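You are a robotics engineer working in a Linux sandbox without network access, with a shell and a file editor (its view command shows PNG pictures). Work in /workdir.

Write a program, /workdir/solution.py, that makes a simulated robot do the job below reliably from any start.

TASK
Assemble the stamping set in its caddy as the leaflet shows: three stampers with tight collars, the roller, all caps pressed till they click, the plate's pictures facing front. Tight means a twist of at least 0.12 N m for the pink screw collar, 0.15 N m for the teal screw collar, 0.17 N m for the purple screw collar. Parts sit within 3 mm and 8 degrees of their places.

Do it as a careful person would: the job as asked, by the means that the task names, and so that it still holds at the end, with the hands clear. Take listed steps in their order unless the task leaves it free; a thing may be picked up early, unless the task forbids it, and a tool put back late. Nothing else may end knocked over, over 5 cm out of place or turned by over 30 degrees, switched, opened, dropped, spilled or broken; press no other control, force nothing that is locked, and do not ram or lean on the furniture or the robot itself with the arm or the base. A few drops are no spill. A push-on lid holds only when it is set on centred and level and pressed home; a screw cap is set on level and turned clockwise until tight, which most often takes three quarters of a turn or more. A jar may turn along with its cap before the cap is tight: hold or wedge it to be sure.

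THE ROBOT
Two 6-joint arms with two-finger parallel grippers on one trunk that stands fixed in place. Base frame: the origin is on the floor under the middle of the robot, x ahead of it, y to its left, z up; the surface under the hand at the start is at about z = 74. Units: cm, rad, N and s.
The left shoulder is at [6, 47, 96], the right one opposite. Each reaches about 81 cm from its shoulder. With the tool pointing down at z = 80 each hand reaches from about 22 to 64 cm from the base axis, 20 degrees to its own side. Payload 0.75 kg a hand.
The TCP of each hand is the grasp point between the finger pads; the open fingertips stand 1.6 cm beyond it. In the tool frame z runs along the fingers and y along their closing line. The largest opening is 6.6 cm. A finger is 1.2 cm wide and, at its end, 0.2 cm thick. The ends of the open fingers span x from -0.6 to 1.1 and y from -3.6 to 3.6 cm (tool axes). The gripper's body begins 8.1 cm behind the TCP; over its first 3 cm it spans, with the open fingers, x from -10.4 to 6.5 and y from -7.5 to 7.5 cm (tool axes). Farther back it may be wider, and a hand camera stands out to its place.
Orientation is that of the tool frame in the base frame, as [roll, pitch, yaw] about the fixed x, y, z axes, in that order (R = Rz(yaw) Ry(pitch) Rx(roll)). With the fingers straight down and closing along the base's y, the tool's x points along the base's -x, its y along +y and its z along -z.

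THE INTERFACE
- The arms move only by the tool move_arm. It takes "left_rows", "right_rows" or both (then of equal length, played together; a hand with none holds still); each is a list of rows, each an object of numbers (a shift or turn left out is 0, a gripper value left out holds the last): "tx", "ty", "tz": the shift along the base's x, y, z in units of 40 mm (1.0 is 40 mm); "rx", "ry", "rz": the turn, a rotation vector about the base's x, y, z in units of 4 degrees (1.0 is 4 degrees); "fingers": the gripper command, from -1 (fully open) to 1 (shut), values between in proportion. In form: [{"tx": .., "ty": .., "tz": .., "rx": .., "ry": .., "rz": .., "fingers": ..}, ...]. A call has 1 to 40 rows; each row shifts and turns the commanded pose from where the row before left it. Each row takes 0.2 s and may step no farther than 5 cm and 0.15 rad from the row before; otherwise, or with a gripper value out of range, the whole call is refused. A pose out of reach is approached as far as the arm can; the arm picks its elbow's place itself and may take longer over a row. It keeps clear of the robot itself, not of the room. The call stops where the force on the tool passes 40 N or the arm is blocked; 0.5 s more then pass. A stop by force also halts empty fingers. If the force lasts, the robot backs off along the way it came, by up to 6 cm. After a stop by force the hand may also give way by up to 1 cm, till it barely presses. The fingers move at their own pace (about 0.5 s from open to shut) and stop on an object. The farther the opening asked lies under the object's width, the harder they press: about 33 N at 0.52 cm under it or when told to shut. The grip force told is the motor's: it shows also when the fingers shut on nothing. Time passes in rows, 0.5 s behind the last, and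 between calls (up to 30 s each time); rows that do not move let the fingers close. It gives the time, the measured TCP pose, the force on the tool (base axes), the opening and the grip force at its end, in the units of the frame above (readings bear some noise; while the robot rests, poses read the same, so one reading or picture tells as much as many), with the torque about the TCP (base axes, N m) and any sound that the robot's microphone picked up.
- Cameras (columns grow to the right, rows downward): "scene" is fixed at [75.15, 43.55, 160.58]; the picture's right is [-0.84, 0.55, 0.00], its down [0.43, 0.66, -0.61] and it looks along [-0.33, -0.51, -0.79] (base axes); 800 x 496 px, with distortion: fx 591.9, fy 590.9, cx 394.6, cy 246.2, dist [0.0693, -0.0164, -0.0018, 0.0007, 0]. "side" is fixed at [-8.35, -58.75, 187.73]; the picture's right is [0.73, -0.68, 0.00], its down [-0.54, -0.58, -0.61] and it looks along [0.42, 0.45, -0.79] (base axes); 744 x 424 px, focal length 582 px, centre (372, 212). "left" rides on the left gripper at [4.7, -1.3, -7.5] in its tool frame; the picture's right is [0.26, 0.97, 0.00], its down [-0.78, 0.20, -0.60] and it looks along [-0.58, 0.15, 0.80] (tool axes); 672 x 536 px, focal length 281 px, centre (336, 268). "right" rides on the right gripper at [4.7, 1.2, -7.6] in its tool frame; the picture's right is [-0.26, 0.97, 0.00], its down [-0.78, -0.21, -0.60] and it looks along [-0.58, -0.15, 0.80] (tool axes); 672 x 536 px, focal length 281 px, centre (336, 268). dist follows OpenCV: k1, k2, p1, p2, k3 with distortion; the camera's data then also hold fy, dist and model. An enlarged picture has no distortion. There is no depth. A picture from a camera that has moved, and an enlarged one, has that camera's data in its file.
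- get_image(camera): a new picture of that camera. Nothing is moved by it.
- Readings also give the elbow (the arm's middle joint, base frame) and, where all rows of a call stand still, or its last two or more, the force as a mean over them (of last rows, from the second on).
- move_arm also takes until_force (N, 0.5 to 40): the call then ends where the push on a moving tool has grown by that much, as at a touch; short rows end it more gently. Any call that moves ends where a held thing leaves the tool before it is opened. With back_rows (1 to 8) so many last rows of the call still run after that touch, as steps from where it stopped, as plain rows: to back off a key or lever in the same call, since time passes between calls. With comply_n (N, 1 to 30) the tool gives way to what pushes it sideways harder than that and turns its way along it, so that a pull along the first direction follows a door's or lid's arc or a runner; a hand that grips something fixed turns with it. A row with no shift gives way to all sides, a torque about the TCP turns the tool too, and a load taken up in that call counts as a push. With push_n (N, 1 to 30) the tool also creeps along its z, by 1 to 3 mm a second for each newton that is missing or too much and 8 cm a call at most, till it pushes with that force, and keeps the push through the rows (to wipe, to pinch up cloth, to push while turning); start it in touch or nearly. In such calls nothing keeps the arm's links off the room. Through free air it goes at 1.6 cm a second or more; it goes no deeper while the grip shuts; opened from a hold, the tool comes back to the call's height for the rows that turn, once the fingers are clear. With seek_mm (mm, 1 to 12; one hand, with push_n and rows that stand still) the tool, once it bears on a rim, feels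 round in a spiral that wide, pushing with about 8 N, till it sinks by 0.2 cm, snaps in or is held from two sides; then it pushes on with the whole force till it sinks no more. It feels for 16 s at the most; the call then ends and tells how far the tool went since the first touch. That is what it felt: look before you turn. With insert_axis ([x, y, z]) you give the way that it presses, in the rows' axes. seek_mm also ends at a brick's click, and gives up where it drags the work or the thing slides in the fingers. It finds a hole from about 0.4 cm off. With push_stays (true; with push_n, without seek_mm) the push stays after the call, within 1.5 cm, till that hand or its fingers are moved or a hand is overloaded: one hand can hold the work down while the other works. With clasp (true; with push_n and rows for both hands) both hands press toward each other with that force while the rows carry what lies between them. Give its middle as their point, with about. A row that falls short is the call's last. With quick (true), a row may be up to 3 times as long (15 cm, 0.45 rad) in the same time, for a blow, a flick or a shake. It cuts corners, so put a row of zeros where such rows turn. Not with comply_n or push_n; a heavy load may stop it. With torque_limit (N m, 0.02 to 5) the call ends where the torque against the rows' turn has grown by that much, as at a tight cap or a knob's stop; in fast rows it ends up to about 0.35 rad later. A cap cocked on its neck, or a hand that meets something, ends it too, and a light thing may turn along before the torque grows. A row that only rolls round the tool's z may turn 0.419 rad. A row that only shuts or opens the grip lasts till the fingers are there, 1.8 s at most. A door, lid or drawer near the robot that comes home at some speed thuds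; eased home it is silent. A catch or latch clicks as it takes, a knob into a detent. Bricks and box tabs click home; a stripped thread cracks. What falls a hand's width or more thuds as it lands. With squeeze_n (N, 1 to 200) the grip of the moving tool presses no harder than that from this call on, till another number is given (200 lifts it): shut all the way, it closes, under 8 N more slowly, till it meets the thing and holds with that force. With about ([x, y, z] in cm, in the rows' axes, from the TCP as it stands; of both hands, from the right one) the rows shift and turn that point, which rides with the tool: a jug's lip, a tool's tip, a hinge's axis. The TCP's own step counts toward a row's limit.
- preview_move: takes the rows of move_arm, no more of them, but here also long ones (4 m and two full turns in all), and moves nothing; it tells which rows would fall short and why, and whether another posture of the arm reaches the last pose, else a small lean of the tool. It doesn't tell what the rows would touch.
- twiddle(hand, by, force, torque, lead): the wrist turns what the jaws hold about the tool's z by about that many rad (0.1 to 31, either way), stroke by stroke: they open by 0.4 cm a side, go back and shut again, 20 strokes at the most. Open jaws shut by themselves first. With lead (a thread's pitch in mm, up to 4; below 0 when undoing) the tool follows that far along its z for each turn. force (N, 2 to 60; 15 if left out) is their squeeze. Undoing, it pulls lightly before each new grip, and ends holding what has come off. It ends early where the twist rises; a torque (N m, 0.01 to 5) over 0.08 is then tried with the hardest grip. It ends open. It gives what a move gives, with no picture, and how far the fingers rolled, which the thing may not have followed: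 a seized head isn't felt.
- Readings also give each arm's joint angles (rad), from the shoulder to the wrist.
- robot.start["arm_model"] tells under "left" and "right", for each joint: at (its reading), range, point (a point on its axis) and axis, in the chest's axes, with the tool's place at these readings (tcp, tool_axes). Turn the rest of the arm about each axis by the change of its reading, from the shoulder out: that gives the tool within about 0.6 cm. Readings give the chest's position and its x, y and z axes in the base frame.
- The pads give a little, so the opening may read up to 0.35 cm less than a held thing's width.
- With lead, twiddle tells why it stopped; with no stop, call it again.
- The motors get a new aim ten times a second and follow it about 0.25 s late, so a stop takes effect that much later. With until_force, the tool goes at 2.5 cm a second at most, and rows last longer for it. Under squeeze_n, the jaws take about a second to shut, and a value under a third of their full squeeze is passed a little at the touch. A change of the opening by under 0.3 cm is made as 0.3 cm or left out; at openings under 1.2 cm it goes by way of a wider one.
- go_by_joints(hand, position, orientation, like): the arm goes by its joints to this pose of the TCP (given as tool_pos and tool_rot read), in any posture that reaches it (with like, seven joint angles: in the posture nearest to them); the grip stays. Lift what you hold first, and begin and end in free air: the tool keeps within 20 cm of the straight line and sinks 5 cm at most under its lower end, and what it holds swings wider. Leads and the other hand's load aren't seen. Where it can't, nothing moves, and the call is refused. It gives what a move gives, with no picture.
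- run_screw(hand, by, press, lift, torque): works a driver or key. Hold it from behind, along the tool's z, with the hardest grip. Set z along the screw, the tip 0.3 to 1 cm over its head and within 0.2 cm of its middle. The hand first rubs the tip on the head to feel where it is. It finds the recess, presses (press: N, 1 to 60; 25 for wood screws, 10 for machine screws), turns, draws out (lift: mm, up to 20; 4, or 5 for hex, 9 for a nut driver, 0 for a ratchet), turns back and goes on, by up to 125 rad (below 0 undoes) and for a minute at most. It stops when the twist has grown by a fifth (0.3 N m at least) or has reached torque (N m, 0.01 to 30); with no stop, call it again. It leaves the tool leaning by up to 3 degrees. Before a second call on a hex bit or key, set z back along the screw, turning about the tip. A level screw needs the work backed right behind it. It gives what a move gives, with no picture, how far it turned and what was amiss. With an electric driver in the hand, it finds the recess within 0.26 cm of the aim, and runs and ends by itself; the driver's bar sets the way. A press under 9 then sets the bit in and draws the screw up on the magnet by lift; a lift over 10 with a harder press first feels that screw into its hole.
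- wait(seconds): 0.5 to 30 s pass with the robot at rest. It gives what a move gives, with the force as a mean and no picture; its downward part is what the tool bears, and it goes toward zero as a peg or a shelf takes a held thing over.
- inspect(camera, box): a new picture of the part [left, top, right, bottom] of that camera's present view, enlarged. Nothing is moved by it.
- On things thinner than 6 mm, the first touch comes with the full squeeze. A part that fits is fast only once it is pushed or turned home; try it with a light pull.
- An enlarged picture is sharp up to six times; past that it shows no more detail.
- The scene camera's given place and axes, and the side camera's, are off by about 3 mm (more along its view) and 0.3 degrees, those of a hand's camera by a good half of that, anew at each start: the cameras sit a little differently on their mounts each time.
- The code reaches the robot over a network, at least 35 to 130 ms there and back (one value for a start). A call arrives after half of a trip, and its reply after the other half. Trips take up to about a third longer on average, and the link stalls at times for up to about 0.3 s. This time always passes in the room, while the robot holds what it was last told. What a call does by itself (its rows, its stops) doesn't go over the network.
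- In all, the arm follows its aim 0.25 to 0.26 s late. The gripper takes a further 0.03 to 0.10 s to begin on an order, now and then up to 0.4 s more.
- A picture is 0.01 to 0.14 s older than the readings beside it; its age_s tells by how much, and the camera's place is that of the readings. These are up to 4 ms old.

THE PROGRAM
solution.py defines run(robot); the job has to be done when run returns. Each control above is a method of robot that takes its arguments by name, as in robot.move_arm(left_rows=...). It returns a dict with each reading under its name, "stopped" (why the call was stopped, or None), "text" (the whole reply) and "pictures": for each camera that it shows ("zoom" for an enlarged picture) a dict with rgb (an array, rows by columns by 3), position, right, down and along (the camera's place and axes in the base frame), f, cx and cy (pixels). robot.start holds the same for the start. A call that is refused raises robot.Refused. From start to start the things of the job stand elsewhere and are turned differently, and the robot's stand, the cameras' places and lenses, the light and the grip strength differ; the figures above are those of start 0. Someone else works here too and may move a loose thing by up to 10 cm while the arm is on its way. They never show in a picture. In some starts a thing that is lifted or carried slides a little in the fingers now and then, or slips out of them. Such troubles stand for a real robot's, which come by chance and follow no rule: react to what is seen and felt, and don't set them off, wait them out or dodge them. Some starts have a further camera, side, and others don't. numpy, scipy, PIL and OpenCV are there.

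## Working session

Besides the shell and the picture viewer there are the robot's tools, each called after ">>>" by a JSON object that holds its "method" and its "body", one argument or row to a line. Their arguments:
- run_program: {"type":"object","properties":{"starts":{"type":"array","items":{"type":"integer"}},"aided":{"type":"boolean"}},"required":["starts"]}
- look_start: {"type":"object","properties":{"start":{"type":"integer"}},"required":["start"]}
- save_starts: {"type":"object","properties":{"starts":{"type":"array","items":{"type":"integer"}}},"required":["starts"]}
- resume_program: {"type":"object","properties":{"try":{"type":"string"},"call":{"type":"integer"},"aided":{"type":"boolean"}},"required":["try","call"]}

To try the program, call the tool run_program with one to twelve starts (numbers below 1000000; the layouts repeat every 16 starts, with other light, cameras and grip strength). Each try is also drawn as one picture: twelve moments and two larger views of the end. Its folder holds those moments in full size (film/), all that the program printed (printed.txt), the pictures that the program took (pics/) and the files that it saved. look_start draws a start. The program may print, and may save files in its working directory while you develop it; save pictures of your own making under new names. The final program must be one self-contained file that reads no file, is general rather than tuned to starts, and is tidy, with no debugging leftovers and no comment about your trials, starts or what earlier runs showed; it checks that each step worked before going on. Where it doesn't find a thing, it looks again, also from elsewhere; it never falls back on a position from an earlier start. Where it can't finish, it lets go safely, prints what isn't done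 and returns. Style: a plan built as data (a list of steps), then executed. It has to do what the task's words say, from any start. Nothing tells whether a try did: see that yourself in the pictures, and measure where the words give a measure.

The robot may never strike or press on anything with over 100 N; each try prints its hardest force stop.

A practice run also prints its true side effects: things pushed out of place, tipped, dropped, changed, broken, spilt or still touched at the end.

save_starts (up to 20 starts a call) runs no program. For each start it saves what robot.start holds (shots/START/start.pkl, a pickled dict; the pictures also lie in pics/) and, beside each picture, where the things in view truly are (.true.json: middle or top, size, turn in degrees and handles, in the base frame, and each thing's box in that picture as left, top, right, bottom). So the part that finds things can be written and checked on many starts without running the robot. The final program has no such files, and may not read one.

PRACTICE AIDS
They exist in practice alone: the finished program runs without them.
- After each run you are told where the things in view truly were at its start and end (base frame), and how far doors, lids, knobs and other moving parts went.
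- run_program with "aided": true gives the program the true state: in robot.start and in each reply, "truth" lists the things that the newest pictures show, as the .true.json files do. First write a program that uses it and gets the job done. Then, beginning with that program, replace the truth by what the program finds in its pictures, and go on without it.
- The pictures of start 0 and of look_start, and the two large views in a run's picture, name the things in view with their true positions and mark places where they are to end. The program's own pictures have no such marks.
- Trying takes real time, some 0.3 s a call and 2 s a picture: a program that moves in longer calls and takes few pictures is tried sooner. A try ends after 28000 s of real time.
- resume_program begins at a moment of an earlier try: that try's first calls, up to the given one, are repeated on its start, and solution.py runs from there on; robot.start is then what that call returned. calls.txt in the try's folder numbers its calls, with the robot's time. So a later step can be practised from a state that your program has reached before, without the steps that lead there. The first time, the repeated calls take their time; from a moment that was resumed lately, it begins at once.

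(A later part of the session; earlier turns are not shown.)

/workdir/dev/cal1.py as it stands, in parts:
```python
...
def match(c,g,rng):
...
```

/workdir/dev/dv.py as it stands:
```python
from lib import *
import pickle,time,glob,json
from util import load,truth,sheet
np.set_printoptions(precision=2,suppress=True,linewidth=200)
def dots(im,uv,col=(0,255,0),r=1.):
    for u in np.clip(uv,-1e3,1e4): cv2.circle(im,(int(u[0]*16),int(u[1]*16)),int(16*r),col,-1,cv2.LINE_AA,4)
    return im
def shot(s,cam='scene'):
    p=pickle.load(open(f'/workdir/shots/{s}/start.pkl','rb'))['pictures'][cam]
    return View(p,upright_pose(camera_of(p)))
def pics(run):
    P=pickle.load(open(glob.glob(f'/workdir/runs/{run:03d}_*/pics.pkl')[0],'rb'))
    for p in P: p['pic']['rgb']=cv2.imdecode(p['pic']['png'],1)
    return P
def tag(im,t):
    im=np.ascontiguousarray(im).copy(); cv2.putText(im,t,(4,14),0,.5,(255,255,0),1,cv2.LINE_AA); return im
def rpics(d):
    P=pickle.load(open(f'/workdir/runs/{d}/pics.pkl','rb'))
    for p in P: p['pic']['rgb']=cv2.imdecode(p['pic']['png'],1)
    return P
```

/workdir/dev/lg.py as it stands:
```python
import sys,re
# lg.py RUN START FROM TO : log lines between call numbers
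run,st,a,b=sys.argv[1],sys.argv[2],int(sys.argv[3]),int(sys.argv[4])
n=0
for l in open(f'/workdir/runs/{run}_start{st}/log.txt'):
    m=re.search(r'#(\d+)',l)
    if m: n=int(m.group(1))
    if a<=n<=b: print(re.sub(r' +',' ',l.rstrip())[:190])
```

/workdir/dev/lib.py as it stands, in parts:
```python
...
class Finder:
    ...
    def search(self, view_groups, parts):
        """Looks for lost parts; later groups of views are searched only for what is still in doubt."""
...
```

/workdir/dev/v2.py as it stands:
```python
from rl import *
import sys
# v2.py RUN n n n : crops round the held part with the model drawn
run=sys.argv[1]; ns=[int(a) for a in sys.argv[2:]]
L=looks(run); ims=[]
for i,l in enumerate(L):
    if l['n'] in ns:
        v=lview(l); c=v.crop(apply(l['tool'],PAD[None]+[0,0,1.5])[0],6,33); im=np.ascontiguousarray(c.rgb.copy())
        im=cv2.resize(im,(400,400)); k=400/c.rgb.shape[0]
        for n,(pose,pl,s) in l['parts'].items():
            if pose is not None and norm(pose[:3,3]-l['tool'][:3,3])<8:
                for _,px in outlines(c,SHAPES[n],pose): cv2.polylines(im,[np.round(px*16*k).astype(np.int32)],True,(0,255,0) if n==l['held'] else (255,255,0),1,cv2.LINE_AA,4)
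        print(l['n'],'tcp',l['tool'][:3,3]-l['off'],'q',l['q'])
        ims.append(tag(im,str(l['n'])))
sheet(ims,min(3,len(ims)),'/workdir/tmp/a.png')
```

View /workdir/runs/027_start48/film.png

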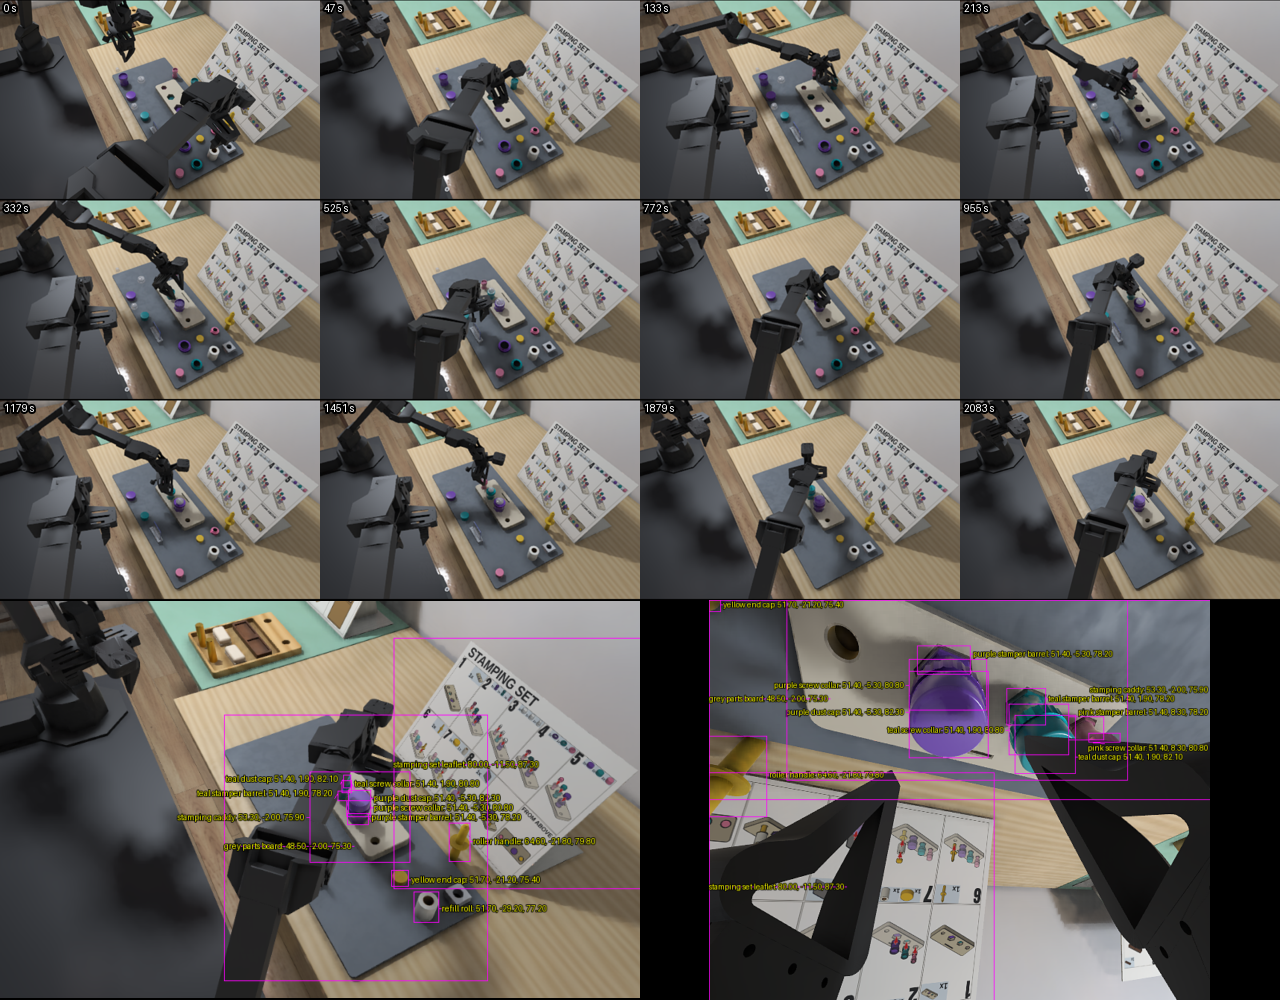

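```bash
cd /workdir; cat > tmp/s.py <<'EOF'
import re,glob
for f in sorted(glob.glob('/workdir/runs/02[0-7]_start*/log.txt')):
    L=open(f).read().split('STEP ')[1:]
    out=[]
    for b in L:
        h=b.split('\n')[0]; m=re.match(r'(\d+) (\w+) (.*) #(\d+)',h)
        if 'cap' not in m.group(3): continue
        sn=[int(x)-int(m.group(4)) for x in re.findall(r'#(\d+) move_arm.*heard: snap',b)]
        z=re.search(r'=> truth \[.*, (\S+)\]\s+tilt',b); e=re.search(r'#(\d+) check_seated',b)
        if m.group(2)=='press' or sn: out.append('%s%s:%s/%s z%s'%(m.group(2)[:2],m.group(3)[:2],sn,e and int(e.group(1))-int(m.group(4)),z and z.group(1)))
    if out: print(f[14:25],' '.join(out))
EOF
python tmp/s.py
```

```text
021_start1/ prpu:[13]/None z82.1 prte:[11]/None z82.1 prpi:[14]/None z82.1 pren:[13]/None z86.6
024_start32 prpu:[10]/15 z82.1 pute:[33]/38 z82.1 prte:[]/None z82.1 pren:[12]/17 z86.6
024_start35 pute:[44]/47 z82.3 prte:[]/None z82.3 pupi:[29]/34 z82.1 prpi:[]/None z82.1 pren:[14]/19 z86.6
024_start36 pupu:[39]/44 z82.1 prpu:[]/None z82.1 pute:[35]/40 z82.1 prte:[]/None z82.1 prpi:[14]/19 z82.1 pren:[12]/17 z86.6
024_start40 prpu:[10]/15 z82.1 pute:[29]/34 z82.1 prte:[]/None z82.1 prpi:[10]/15 z82.1 puen:[35]/38 z86.7 pren:[]/None z86.7
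024_start41 prpu:[12]/17 z82.1 prte:[14]/19 z82.1 pupi:[53]/58 z82.1 prpi:[]/None z82.1 pren:[10]/15 z86.6
024_start42 prpu:[14]/19 z82.1 pute:[39]/44 z82.1 prte:[]/None z82.1 prpi:[16]/21 z82.1 pren:[10]/15 z86.6
024_start43 prpu:[10]/15 z82.1 pute:[37]/42 z82.1 prte:[]/None z82.1 pupi:[68]/73 z82.1 prpi:[]/None z82.1 pren:[14]/19 z86.6
024_start46 prpu:[10]/15 z82.1 pute:[29]/34 z82.1 prte:[]/None z82.1 pupi:[33]/38 z82.1 prpi:[]/None z82.1 pren:[10]/15 z86.6
027_start48 prpu:[9]/22 zNone prte:[10]/15 z82.1 prpu:[]/None zNone prpi:[14]/19 z82.1 prpu:[]/None zNone prpu:[]/20 zNone
027_start49 prpu:[10]/15 z82.1 prte:[10]/15 z82.1 prpi:[14]/19 z82.1 pren:[10]/15 z86.6
027_start51 prpu:[10]/15 z82.1 prte:[10]/15 z82.1 prpi:[18]/23 z82.1 pren:[14]/19 z86.6
027_start53 prpu:[10]/15 z82.1 prte:[14]/19 z82.1 prpi:[11]/16 z82.1
027_start54 prpu:[14]/19 z82.1 prte:[10]/15 z82.1 prpi:[12]/17 z82.1 pren:[10]/15 z86.6
027_start55 prpu:[10]/15 z82.1 prte:[10]/15 z82.1 prpi:[10]/15 z82.1 pren:[14]/19 z86.6
027_start56 prpu:[10]/15 z82.1 prte:[14]/19 z82.1 prpi:[14]/19 z82.1 pren:[10]/15 z86.6
027_start58 prpu:[18]/23 z82.1 prte:[14]/19 z82.1 prpi:[14]/19 z82.1 pren:[10]/15 z86.6
027_start63 prpu:[10]/15 z82.1 prte:[14]/19 z82.1 prpi:[18]/23 z82.1 pren:[10]/15 z86.6
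```

```bash
cd /workdir; python dev/lg.py 027 50 55 245 | cut -c1-150 | head -90
```

```text
 #84 look right: not registered
 restate True right [ 4. -5. 15. -5. -9. 0.] -> [ 4. 1. 0. -5. -6. 0.]
 restate True right [ -2. 8. -17. -2. 9. 5.] -> [-3. 8. -1. 2. -1. 1.]
 #96 survey 261s caddy [47.92 -6.75 77.2 ] leaflet [ 65.72 -13.58]
 pink barrel [60.14 4.43 76.43] s0.65 az 6 err [ 0.32 -0.02 -0.17] tilt 1/0 dyaw 2
 pink collar [ 53.99 -24.13 75.53] s0.52 az -20 err [ 0.07 0.02 -0.07] tilt 0/0
 LOST pink cap [32.3, -34.5, 75.8]
 teal barrel [61.43 -2.59 75.6 ] s0.85 az -15 err [ 0.21 -0.14 -0. ] tilt 88/88
STEP 1 put teal barrel #96 t141
 grasp right tilt 48 az 15 camz -0.7 q [ 0.82 1.15 0.85 -0.91 0.54 1.2 ] h0.9 skew 30 rise 3.5 66 24.0s
 #102 look right: not registered
 #102 locate s0.85 [61.44 -2.45 75.61] err [0.22 0. 0.01] tilt 89/88
 grasp right tilt 48 az 15 camz -0.7 q [ 0.82 1.16 0.85 -0.91 0.54 1.2 ] h0.9 skew 29 rise 3.4 66 0.8s
 #108 look right: not registered
 #108 locate s0.85 [61.43 -2.43 75.61] err [0.21 0.02 0.01] tilt 88/88
 #116 look right: not registered
 #116 locate s0.71 [62.07 -2.17 75.56] err [ 0.35 0.08 -0.04] tilt 88/88
 grasp right tilt 46 az 20 camz -0.7 q [ 0.79 1.16 0.83 -0.76 0.49 0.98] h0.9 skew 25 rise 3.5 66 0.5s
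 restate True right [ -3. -4. 19. -16. -13. 10.] -> [-3. -2. 17. -2. -8. 1.]
 #122 look right: not registered
 #122 locate s0.81 [61.89 -2.2 75.61] err [0.17 0.05 0.01] tilt 89/88
 grasp right tilt 46 az 20 camz -0.7 q [ 0.79 1.15 0.85 -0.77 0.49 0.99] h0.9 skew 24 rise 3.4 66 0.4s
 land 2 [-0.18 -0.11 -0.07] trim [ 1. 3. -8. 7. -1. -7.]
 #128 look right: not registered
 #128 locate s0.81 [61.89 -2.18 75.62] err [0.17 0.07 0.02] tilt 88/88
 #136 look right: not registered
 #136 locate s0.69 [62.29 -2.06 75.52] err [ 0.37 0.09 -0.08] tilt 87/88
 grasp right tilt 46 az 20 camz -0.7 q [ 0.79 1.16 0.83 -0.75 0.49 0.97] h0.9 skew 19 rise 3.5 66 0.4s
 #142 look right: not registered
 #142 locate s0.81 [62.19 -2.03 75.6 ] err [0.27 0.12 0. ] tilt 89/88
 grasp right tilt 46 az 20 camz -0.7 q [ 0.79 1.16 0.83 -0.75 0.49 0.98] h0.9 skew 19 rise 3.4 66 0.4s
 #146 look right: not registered
 #146 locate s0.81 [62.26 -2.02 75.6 ] err [ 0.34 0.13 -0. ] tilt 88/88
 land 2 [-0.12 -0.12 -0.1 ] trim [ 0. 6. -11. 2. -3. -4.]
 #156 look right: not registered
 #156 locate s0.69 [62.32 -2.05 75.58] err [ 0.4 0.1 -0.02] tilt 88/88
 grasp right tilt 46 az 20 camz -0.7 q [ 0.79 1.16 0.83 -0.75 0.49 0.97] h0.9 skew 18 rise 3.4 66 1.1s
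 #162 look right: not registered
 #162 locate s0.83 [62.27 -2.09 75.56] err [ 0.35 0.06 -0.04] tilt 88/88
 grasp right tilt 46 az 20 camz -0.7 q [ 0.79 1.15 0.83 -0.76 0.49 0.98] h0.9 skew 17 rise 3.4 66 0.4s
 land 2 [-0.21 -0.08 -0.38] trim [ 1. -0. -6. -2. -5. 2.]
 #168 look right: not registered
 #168 locate s0.83 [62.29 -2.09 75.53] err [ 0.37 0.06 -0.07] tilt 87/88
 land 2 [ 0.18 -0.15 -0.09] trim [ 3. -2. 3. -10. -2. 9.]
 #178 look right: not registered
 #178 locate s0.67 [62.43 -2.1 75.57] err [ 0.41 0.05 -0.03] tilt 88/88
 grasp right tilt 46 az 20 camz -0.7 q [ 0.79 1.16 0.83 -0.75 0.49 0.97] h0.9 skew 16 rise 3.4 66 0.4s
 #184 look right: not registered
 #184 locate s0.80 [62.31 -2.12 75.58] err [ 0.29 0.03 -0.02] tilt 88/88
 grasp right tilt 46 az 20 camz -0.7 q [ 0.79 1.15 0.84 -0.76 0.49 0.98] h0.9 skew 16 rise 3.4 66 0.4s
 #188 look right: not registered
 #188 locate s0.80 [62.37 -2.1 75.57] err [ 0.35 0.05 -0.03] tilt 88/88
 #198 look right: not registered
 #198 locate s0.70 [62.38 -2.03 75.56] err [ 0.36 0.12 -0.04] tilt 88/88
 grasp right tilt 46 az 20 camz -0.7 q [ 0.79 1.16 0.83 -0.75 0.49 0.97] h0.9 skew 15 rise 3.4 66 0.4s
 #204 look right: not registered
 #204 locate s0.79 [62.35 -2.03 75.54] err [ 0.32 0.12 -0.06] tilt 88/88
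 grasp right tilt 46 az 20 camz -0.7 q [ 0.79 1.16 0.83 -0.75 0.49 0.98] h0.9 skew 15 rise 3.4 66 0.3s
 land 2 [-0.17 -0.01 -0.33] trim [-1. -2. -2. -2. -7. 3.]
 #210 look right: not registered
 #210 locate s0.79 [62.39 -2.04 75.55] err [ 0.37 0.11 -0.05] tilt 88/88
 land 2 [0.11 0.17 0.07] trim [ -0. -2. 1. 6. 3. -10.]
 #220 look right: not registered
 #220 locate s0.70 [62.36 -1.82 75.56] err [ 0.34 0.13 -0.04] tilt 88/88
 grasp right tilt 46 az 20 camz -0.7 q [ 0.79 1.17 0.81 -0.74 0.5 0.97] h0.9 skew 16 rise 3.4 66 0.4s
 #226 look right: not registered
 #226 locate s0.78 [62.35 -1.81 75.57] err [ 0.33 0.14 -0.03] tilt 88/88
 grasp right tilt 46 az 20 camz -0.7 q [ 0.79 1.16 0.81 -0.74 0.5 0.97] h0.9 skew 16 rise 3.4 66 0.4s
 land 2 [ 0.02 -0.24 -0.16] trim [ 2. 4. -9. -2. -2. -3.]
 #232 look right: not registered
 #232 locate s0.78 [62.37 -1.79 75.58] err [ 0.35 0.16 -0.02] tilt 88/88
 land 2 [0.12 0.15 0.44] trim [ 0. 4. -8. 7. 5. -9.]
 #238 down [0.05 0.16 0.31] [ 0.8 1.17 0.81 -0.77 0.5 1. ] F [-2.1 -0.7 3.7]
 #242 look right: not registered
 #242 locate s0.78 [62.3 -1.61 75.58] err [ 0.38 0.14 -0.02] tilt 88/88
 TROUBLE #242 the teal barrel could not be brought to its place
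 restate True right [-1. -1. -3. 1. 8. 3.] -> [ -1. 0. 0. 7. -2. -10.]
```

```bash
cd /workdir; python dev/lg.py 027 57 55 470 | grep -v "restate\|genexpr" | cut -c1-165 | head -120
```

```text
 #61 survey 190s caddy [48.27 -7.5 77.2 ] leaflet [66.91 1.08]
 teal barrel [61.94 23.72 76.53] s0.68 az 71 err [-0.13 -0.08 -0.07] tilt 0/0 dyaw 6
 teal jelly [27.44 27.5 75.16] s0.63 az -41 err [-0.43 -0.1 -0.04] tilt 0/0
 purple barrel [37.36 26.31 76.38] s0.70 az 83 err [-0.11 0.21 -0.62] tilt 12/15 dyaw 3
 handle [ 55.24 -45.5 75.92] s0.88 az -89 err [0.17 0. 0.02] tilt 80/80
STEP 0 put purple barrel #61 t66
 grasp left tilt 25 az 87 camz -0.4 q [-0.74 0.56 1.81 0.37 1.09 -2.47] h4.4 rise 2.7 1 1.9s
 #67 look left: not registered
 #67 locate s0.70 [37.34 26.28 76.86] err [-0.13 0.18 -0.14] tilt 17/15 dyaw -0
 grasp left tilt 20 az 82 camz -0.3 q [-0.71 0.49 1.88 0.34 0.98 -2.39] h4.4 rise 2.9 1 1.6s
 #73 look left: not registered
 #73 locate s0.70 [37.36 26.21 76.9 ] err [-0.11 0.12 -0.1 ] tilt 17/15 dyaw -1
 #81 look left: not registered
 #81 held s0.67 sup0.65 w4.03 foot [3.04 0.03 4.25] err [ 0.03 0.11 -0.02] tilt 17/15 dyaw -1
 #83 look left: not registered
 #83 held s0.28 sup0.08 w3.96 foot [3.04 0.03 4.25] err [-0.17 -0.53 1.96] tilt 17/0 dyaw 0
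 place seat left tilt 37 az -62 camz -0.6 q [-0.93 1.08 0.78 -0.16 0.64 0.2 ]
 #88 held s0.32 sup0.15 w3.96 foot [2.98 0.04 4.27] err [-0.53 0.94 1.73] tilt 1/17 dyaw 1
 land 4 [-0.02 -0.15 0.76] trim [ -8. -28. -12. -9. -12. 2.]
 #97 held s0.27 sup0.09 w4.00 foot [2.98 0.04 4.27] err [-0.41 0.95 1.46] tilt 1/16 dyaw 2
 land 4 [ 0.06 -0.22 0.58] trim [-11. -30. -22. -6. -3. 2.]
 #106 held s0.34 sup0.19 w4.00 foot [2.84 0.08 4.33] err [-0.38 0.65 1.26] tilt 2/13 dyaw 2
 land 4 [ 0.14 -0.15 0.53] trim [-11. -30. -21. -9. -4. 2.]
 #115 held s0.35 sup0.10 w4.00 foot [2.87 0.05 4.32] err [-0.53 0.87 1.17] tilt 0/18 dyaw 1
 land 4 [ 0.12 -0.16 0.5 ] trim [-12. -30. -25. -7. -0. -2.]
 #124 held s0.41 sup0.17 w4.00 foot [2.87 0.02 4.34] err [-0.65 0.98 1.13] tilt 1/20 dyaw 1
 #133 held s0.41 sup0.13 w4.00 foot [ 2.84 -0.01 4.35] err [-0.72 0.93 1.13] tilt 1/22 dyaw 2
 #133 insert from [-0.05 -0.17 2.53] [-0.4 0.3 0.2] true [ 0.68 -1.09 1.4 ]
 #134 INS purple barrel seat 2.60 F [-11. 10. 26.] | 155 d18,-56
 #137 held s0.50 sup0.31 w4.00 foot [3.46 0. 3.94] err [-0.79 1.22 1. ] tilt 12/21 dyaw 1
 place seat left tilt 48 az -61 camz -0.7 q [-0.92 0.98 1.06 -0.43 0.27 0.47]
 #142 held s0.52 sup0.31 w4.00 foot [3.1 0.04 4.62] err [-0.69 0.88 0.47] tilt 7/32
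 #151 caddy slid [ 0.13 -0.23 -0.02 0. 0. 0. ]
 #151 held s0.49 sup0.33 w4.00 foot [ 3.5 -0.09 4.18] err [-0.82 1.03 0.81] tilt 4/21 dyaw 1
 #154 held s0.52 sup0.33 w4.00 foot [ 3. -0.14 5.12] err [-0.62 0.57 0.39] tilt 12/23 dyaw 1
 land 4 [-0.26 0.01 -0.12] trim [ -2. -8. 5. -5. -19. 5.]
 #163 held s0.35 sup0.23 w4.00 foot [ 3.1 -0.17 5.07] err [-0.31 0.08 0.59] tilt 1/3 dyaw 1
 land 4 [ 0.21 0.17 -0.02] trim [ -5. -9. 11. 0. -18. -5.]
 #172 held s0.59 sup0.59 w4.00 foot [ 3.88 -0.03 5.17] err [-0.11 -0.17 -0.03] tilt 11/13 dyaw -0
 #181 held s0.55 sup0.53 w4.00 foot [3.92 0.04 5.12] err [-0.11 -0.16 0.07] tilt 1/2 dyaw 1
 #181 insert from [0.04 0.09 2.07] [ 0.5 -0.2 0.3] true [0.14 0.23 2. ]
 #183 INS purple barrel seat 1.11 F [-7. 9. 6.] | 34 d14,-8 | 86 d17,-41
 #186 held s0.55 sup0.56 w4.00 foot [4.07 0.05 5.02] err [-0.03 -0.17 0.02] tilt 1/4 dyaw 1
 place seat left tilt 46 az -63 camz -0.7 q [-0.91 0.96 1.05 -0.38 0.35 0.41]
 #191 held s0.56 sup0.55 w4.00 foot [4.08 0.05 5. ] err [-0.11 -0.2 0.03] tilt 1/4 dyaw 1
 #200 held s0.54 sup0.52 w4.00 foot [4.09 0.04 5. ] err [-0.06 -0.11 0.07] tilt 1/3 dyaw 2
 #203 held s0.53 sup0.52 w4.00 foot [4.09 0.05 5. ] err [-0.09 -0.14 0.04] tilt 0/3 dyaw 1
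 #203 insert from [ 0.01 -0.02 2.14] [0. 0.1 0.1] true [0.1 0.12 2.1 ]
 #205 INS purple barrel seat 0.91 F [-4. 3. 4.] | 21 d1,-5 | 66 d11,-22
 #208 held s0.58 sup0.60 w4.00 foot [4.01 0.07 5.04] err [-0.1 -0.17 -0.02] tilt 1/2 dyaw 2
 place seat left tilt 46 az -63 camz -0.7 q [-0.91 0.96 1.04 -0.39 0.36 0.43]
 #213 held s0.59 sup0.59 w4.00 foot [4.01 0.07 5.05] err [-0.01 -0.15 0.03] tilt 1/3 dyaw 1
 #222 held s0.50 sup0.50 w4.00 foot [4.02 0.05 5.04] err [-0.11 -0.12 0.11] tilt 0/2 dyaw 1
 #222 insert from [0.06 0.01 2.11] [-0.1 -0.1 0.2] true [0.17 0.13 2. ]
 #223 INS purple barrel seat 1.48 F [-6. 7. 7.] | 43 d12,-5
 #226 held s0.58 sup0.60 w4.00 foot [4.04 0.06 5.02] err [-0.08 -0.2 0.06] tilt 1/2 dyaw 2
 place seat left tilt 46 az -63 camz -0.7 q [-0.91 0.96 1.04 -0.4 0.35 0.44]
 #231 held s0.54 sup0.52 w4.00 foot [4.04 0.07 5.03] err [-0.04 -0.15 0.09] tilt 0/2 dyaw 1
 land 4 [-0.1 0.12 -0.27] trim [ 2. -0. 7. -3. -5. 2.]
 #240 held s0.52 sup0.50 w4.00 foot [4.03 0.08 5.06] err [-0.07 -0.2 0.07] tilt 0/3 dyaw 2
 #249 held s0.53 sup0.52 w4.00 foot [4.04 0.08 5.05] err [-0.1 -0.14 0.04] tilt 0/3 dyaw 2
 land 4 [-0.16 -0.04 -0.04] trim [ 0. 2. 4. -3. 1. 0.]
 #258 held s0.55 sup0.55 w4.00 foot [4.04 0.08 5.05] err [-0.1 -0.15 0.1 ] tilt 0/3 dyaw 2
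 #267 held s0.53 sup0.51 w4.00 foot [4.04 0.08 5.05] err [-0.05 -0.15 0.05] tilt 0/3 dyaw 2
 #267 insert from [-0.07 0.05 1.95] [0.1 0.2 0.2] true [-0.01 0.19 1.9 ]
 #269 INS purple barrel seat 1.24 F [-10. 11. 8.] | 34 d7,-12 | 99 d35,-36
 #272 held s0.52 sup0.51 w4.00 foot [4.22 0.06 4.92] err [-0.05 -0.15 -0.01] tilt 2/5 dyaw 2
 place seat left tilt 48 az -63 camz -0.7 q [-0.91 0.95 1.08 -0.48 0.3 0.5 ]
 #277 held s0.53 sup0.51 w4.00 foot [4.22 0.05 4.89] err [-0.06 -0.24 0. ] tilt 1/5 dyaw 1
 #286 held s0.53 sup0.54 w4.00 foot [4.21 0.05 4.91] err [-0.06 -0.21 0.03] tilt 0/4 dyaw 1
 #286 insert from [-0.06 0.02 2.03] [-0. 0.1 0. ] true [0.01 0.23 2. ]
 #288 INS purple barrel seat 1.36 F [-4. 4. 8.] | 32 d-11,-5 | 111 d21,-26
 #291 held s0.49 sup0.48 w4.00 foot [4.34 0.03 4.83] err [-0.05 -0.18 -0.05] tilt 1/6 dyaw 1
 place seat left tilt 49 az -63 camz -0.8 q [-0.91 0.94 1.11 -0.56 0.26 0.59]
 #296 held s0.52 sup0.54 w4.00 foot [4.34 0.03 4.84] err [-0.04 -0.24 -0.05] tilt 0/5 dyaw 2
 #305 held s0.50 sup0.52 w4.00 foot [4.35 0.02 4.82] err [-0.01 -0.22 -0.01] tilt 0/5 dyaw 2
 #305 insert from [0.01 0.02 2.19] [ 0.1 -0.1 0.5] true [0.02 0.24 2.2 ]
 #307 INS purple barrel seat 1.07 F [-6. 7. 8.] | 23 d-2,-1 | 82 d5,-17
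 #310 held s0.48 sup0.48 w4.00 foot [4.33 0.03 4.83] err [-0.05 -0.22 0.02] tilt 1/4 dyaw 1
 place rest [37.28 25.46 74.41] up [0.03 0.29 0.96] v100.0 left tilt 32 az 77 camz -0.5 q [-0.8 0.54 1.81 0.48 1.17 -2.55]
 #316 look left: not registered
 #316 held s0.71 sup0.68 w4.00 foot [4.31 0.04 4.81] err [ 0.06 0.15 -0.17] tilt 17/21 dyaw -1
 land 1 [0.13 0.14 0.02] trim [ 1. 1. 0. -4. 1. 5.]
 #319 look left: not registered
 #319 held s0.70 sup0.68 w4.00 foot [4.34 0.02 4.76] err [ 0.01 0.13 -0.1 ] tilt 17/21 dyaw -1
 #319 insert from [0.14 0.09 0.51] [-0.4 -0.5 0.5] true [ 0.11 -0.02 0.6 ]
 #320 INS purple barrel rest 0.04 F [-2. 2. 4.] | 14 d-1,21
 TROUBLE #320 the purple barrel does not go in
 #341 survey 17s caddy [48.4 -7.73 77.2 ] leaflet [66.91 1.08]
 teal barrel [61.94 23.74 76.53] s0.67 az -20 err [-0.13 -0.06 -0.07] tilt 0/0 dyaw 8
 teal jelly [27.44 27.5 75.16] s0.62 az -135 err [-0.43 -0.1 -0.04] tilt 0/0
 purple barrel [37.35 26.42 76.94] s0.77 az 85 err [-0.12 0.42 -0.06] tilt 17/15 dyaw -0
 handle [ 55.24 -45.5 75.92] s0.88 az -89 err [0.17 0. 0.02] tilt 80/80
STEP 1 put teal barrel #341 t529
 grasp left tilt 22 az 2 camz -0.4 q [-0.44 0.87 1.16 0.23 0.77 -0.64] h4.4 rise 2.3 1 0.3s
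 #347 look left: not registered
 #347 locate s0.86 [62.36 23.96 76.37] err [ 0.28 0.16 -0.23] tilt 1/0 dyaw 1
 grasp left tilt 22 az -5 camz -0.4 q [-0.41 0.87 1.15 0.15 0.75 -0.45] h4.4 rise 2.3 1 0.7s
 land 2 [ 0.21 -0.11 -0.03] trim [-0. -5. 8. 2. -2. -1.]
 #353 look left: not registered
 #353 locate s0.86 [62.31 23.91 76.39] err [ 0.24 0.11 -0.21] tilt 1/0 dyaw 1
 #359 look left: not registered
 #359 held s0.64 sup0.63 w3.26 foot [2.02 0.01 4.82] err [ 0.27 0.08 -0.15] tilt 1/0 dyaw -1
 #361 look left: not registered
 #361 held s0.70 sup0.73 w3.26 foot [2.06 0.02 4.78] err [ 0.19 0.09 -0.07] tilt 1/0 dyaw -0
 place seat left tilt 22 az -57 camz -0.4 q [-0.87 0.99 0.85 -0.07 0.89 0.14]
 #366 held s0.59 sup0.79 w3.26 foot [2.09 0.03 4.73] err [-0.01 -0.14 0.01] tilt 0/1 dyaw -0
 #375 held s0.62 sup0.79 w3.26 foot [2.12 0.01 4.68] err [-0.04 -0.06 -0.05] tilt 0/1 dyaw -0
 #384 held s0.60 sup0.82 w3.26 foot [ 2.1 -0. 4.67] err [ 0.03 -0.11 0.04] tilt 1/2 dyaw -0
 land 4 [ 0.07 -0.14 0.14] trim [ 2. -3. 11. -1. -4. 3.]
 #393 held s0.58 sup0.80 w3.26 foot [2.1 0.01 4.66] err [-0.01 -0.07 -0. ] tilt 0/1 dyaw 1
 land 4 [-0.13 0.19 -0.31] trim [ 1. 1. 1. -2. 3. 3.]
 #402 held s0.67 sup0.79 w3.26 foot [2.11 0.02 4.64] err [-0.02 -0.06 0.05] tilt 1/0 dyaw 0
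 #411 held s0.59 sup0.81 w3.26 foot [2.11 0.01 4.63] err [-0.04 -0.08 0.06] tilt 0/1 dyaw 1
 #411 insert from [ 0.06 -0.04 2.16] [-0.1 -0. 0.2] true [0.1 0.04 2.1 ]
 #414 INS teal barrel seat 0.04 F [-3. 2. 4.] | 10 d6,9 | -1 d-0,-3 | 14 d-3,-1
 #419 check_seated teal barrel s0.88 sup0.88 moved [ 0.02 -0.01 0.01] err [-0.04 -0.09 0.01] tilt 1/0 dyaw 1
 => truth [46.8, -3.3, 78.2] tilt 0 yaw 150.0 off seat [ 0.1 0.04 -0. ]
STEP 2 put pink barrel #419 t658
 grasp left tilt 22 az 9 camz -0.4 q [-0.68 0.68 1.49 0.4 0.74 -1.13] h4.4 rise 2.3 1 0.5s
```

```bash
cd /workdir/dev; cat rl.py; python v2.py 027_start57 73 81 83 88 172 222
```

```text
from dv import *
from util import load
def looks(run):
    d=glob.glob(f'/workdir/runs/{run}*')[0]; L=pickle.load(open(d+'/looks.pkl','rb'))
    import os
    F=sorted([f for f in glob.glob(d+'/pics/*.png') if f.endswith(('left.png','right.png')) and not os.path.basename(f).startswith('000')],key=lambda f:int(os.path.basename(f).split('_')[0]))
    if len(F)!=len(L): print('pics',len(F),'looks',len(L))
    for l,f in zip(L[::-1],F[::-1]): l['file']=f
    return L
def lview(l):
    f=l['file']
    v=View(load(f),l['pose'])
    for side in(-1,1): v.hide(apply(l['tool'],finger_corners(l['opening'],side)),6)
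    return v
def lscene(l):
    sc=Scene(l['caddy']); sc.leaflet=l['leaflet']
    for n,(pose,pl,s) in l['parts'].items(): p=sc.parts[n]; p.pose,p.placed,p.score=pose,pl,s
    return sc
def drawpart(im,v,shape,pose,col=(0,255,0)):
    for _,px in outlines(v,shape,pose): cv2.polylines(im,[np.round(px*16).astype(np.int32)],True,col,1,cv2.LINE_AA,4)
    return im
def up(im,k): return cv2.resize(im,None,fx=k,fy=k,interpolation=cv2.INTER_CUBIC)
73 tcp [37.54 27.4  82.61] q [-0.71  0.43  1.87  0.32  1.06 -2.36]
81 tcp [37.69 27.33 79.53] q [-0.71  0.5   1.88  0.34  0.98 -2.39]
83 tcp [37.69 27.2  81.51] q [-0.71  0.45  1.87  0.33  1.03 -2.37]
88 tcp [ 46.21 -10.49  84.53] q [-0.93  1.03  0.75 -0.15  0.71  0.19]
172 tcp [46.85 -9.79 83.56] q [-0.92  1.1   0.61 -0.12  0.85  0.16]
222 tcp [46.45 -9.46 84.1 ] q [-0.93  0.92  1.05 -0.13  0.36  0.1 ]
```

View /workdir/tmp/a.png

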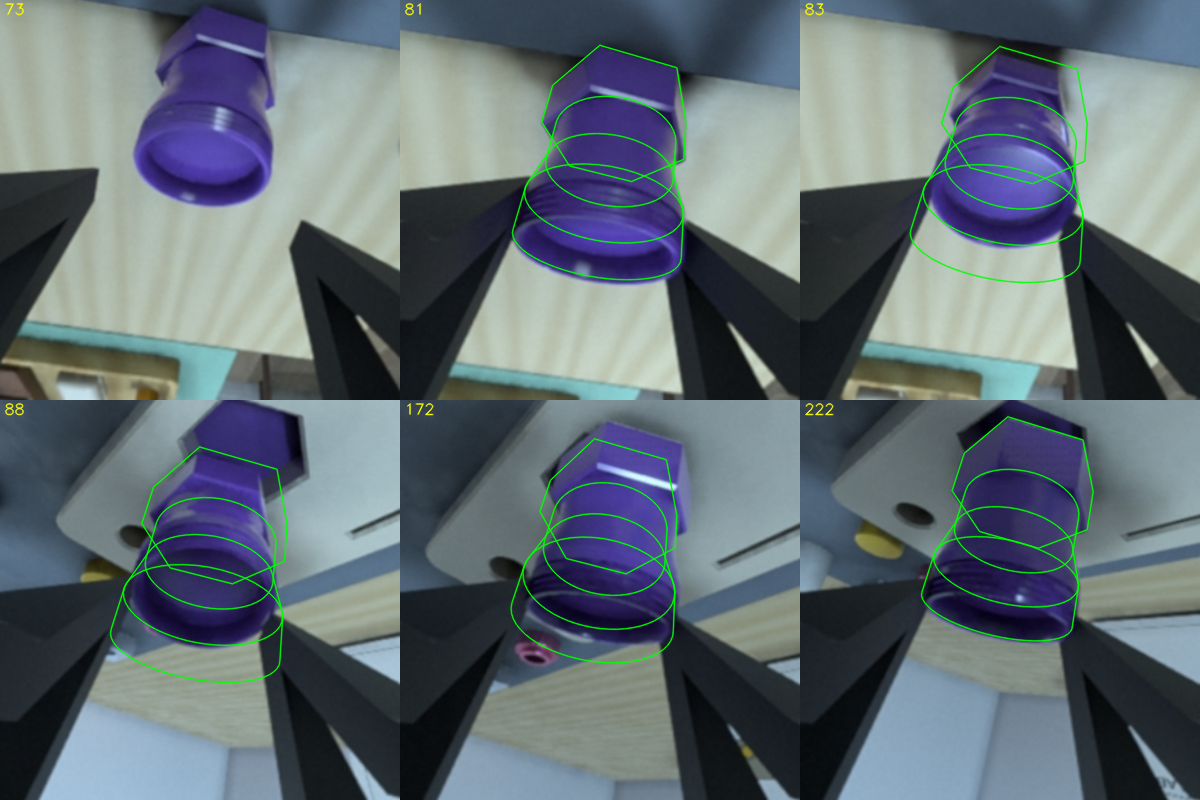

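```bash
cd /workdir; python dev/lg.py 027 57 419 500 | grep -v "restate\|genexpr" | cut -c1-165 | head -40; cd dev; python v2.py 027_start57 425 491 600 >/dev/null; cat v1.py; cp ../tmp/a.png ../tmp/b.png;  python v1.py 027_start57 425 491
```

```text
 #419 check_seated teal barrel s0.88 sup0.88 moved [ 0.02 -0.01 0.01] err [-0.04 -0.09 0.01] tilt 1/0 dyaw 1
 => truth [46.8, -3.3, 78.2] tilt 0 yaw 150.0 off seat [ 0.1 0.04 -0. ]
STEP 2 put pink barrel #419 t658
 grasp left tilt 22 az 9 camz -0.4 q [-0.68 0.68 1.49 0.4 0.74 -1.13] h4.4 rise 2.3 1 0.5s
 #425 look left: not registered
 TROUBLE #425 the pink barrel is not where it was
 #444 survey 7s caddy [48.4 -7.73 77.2 ] leaflet [66.91 1.08]
 teal jelly [27.44 27.51 75.16] s0.63 az -0 err [-0.43 -0.09 -0.04] tilt 0/0
 purple barrel [37.35 26.42 76.94] s0.77 az 85 err [-0.12 0.42 -0.06] tilt 17/15 dyaw -0
 handle [ 55.24 -45.5 75.92] s0.88 az -89 err [0.17 0. 0.02] tilt 80/80
STEP 0 put purple barrel #444 t675
 grasp left tilt 21 az 81 camz -0.4 q [-0.71 0.48 1.89 0.34 0.99 -2.4 ] h4.4 rise 2.9 1 0.8s
 #450 look left: not registered
 #450 locate s0.77 [37.44 26.15 76.78] err [-0.03 0.16 -0.22] tilt 17/15 dyaw -1
 grasp left tilt 21 az 81 camz -0.4 q [-0.71 0.49 1.88 0.34 0.99 -2.39] h4.4 rise 2.9 1 0.5s
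 #454 look left: not registered
 #454 locate s0.77 [37.45 26.14 76.83] err [-0.02 0.14 -0.17] tilt 17/15 dyaw -1
 #458 down [-0.09 0.18 -0.18] [-0.71 0.5 1.87 0.34 0.99 -2.4 ] F [-2.7 2.6 2.7]
 #460 look left: not registered
 #460 held s0.69 sup0.67 w4.03 foot [ 3.18 -0.01 4.09] err [-0.04 0.1 -0.09] tilt 17/15 dyaw -1
 #462 look left: not registered
 #462 held s0.68 sup0.65 w4.03 foot [3.18 0. 4.08] err [ 0.02 0.17 -0.07] tilt 16/15 dyaw -1
 place seat left tilt 37 az -62 camz -0.6 q [-0.93 1.1 0.72 -0.16 0.66 0.2 ]
 #463 move_arm STOP stopped in row 4 (left hand): the held thing left the tool; the commanded pose is now the measured one
 TROUBLE #464 stopped in row 4 (left hand): the held thing left the tool; the commanded pose is now the measured one
 #485 survey 12s caddy [48.4 -7.73 77.2 ] leaflet [66.91 1.08]
 teal jelly [27.44 27.5 75.16] s0.62 az -5 err [-0.43 -0.1 -0.04] tilt 0/0
 purple barrel [42.06 34.21 76.02] s0.83 az 62 err [-0.11 0.02 0.02] tilt 85/87
 handle [ 55.24 -45.5 75.92] s0.88 az -89 err [0.17 0. 0.02] tilt 80/80
STEP 2 put pink barrel #485 t722
 grasp left tilt 22 az 9 camz -0.4 q [-0.68 0.69 1.48 0.4 0.74 -1.13] h4.4 rise 2.3 1 1.1s
 #491 look left: not registered
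 TROUBLE #491 the pink barrel is not where it was
from rl import *
import sys
run=sys.argv[1]; ns=[int(a) for a in sys.argv[2:]]
L=looks(run); ims=[]
if not ns: print([(l['n'],l['hand'][0]) for l in L][:40]); sys.exit()
for l in L:
    if l['n'] in ns:
        v=lview(l); im=np.ascontiguousarray(load(l['file'])['rgb'].copy())
        e=caddy_edges(v,l['caddy'])
        for p in v.project(e.points):
            if abs(p).max()<2000: cv2.circle(im,tuple(np.round(p*16).astype(int)),16,(255,0,0),-1,cv2.LINE_AA,4)
        cv2.putText(im,str(l['n']),(5,20),0,.7,(255,255,0),2); ims.append(im)
while len(ims)%2: ims.append(ims[0]*0)
cv2.imwrite('/workdir/tmp/a.png',np.concatenate([np.concatenate(ims[i:i+2],1) for i in range(0,len(ims),2)])[...,::-1])
```

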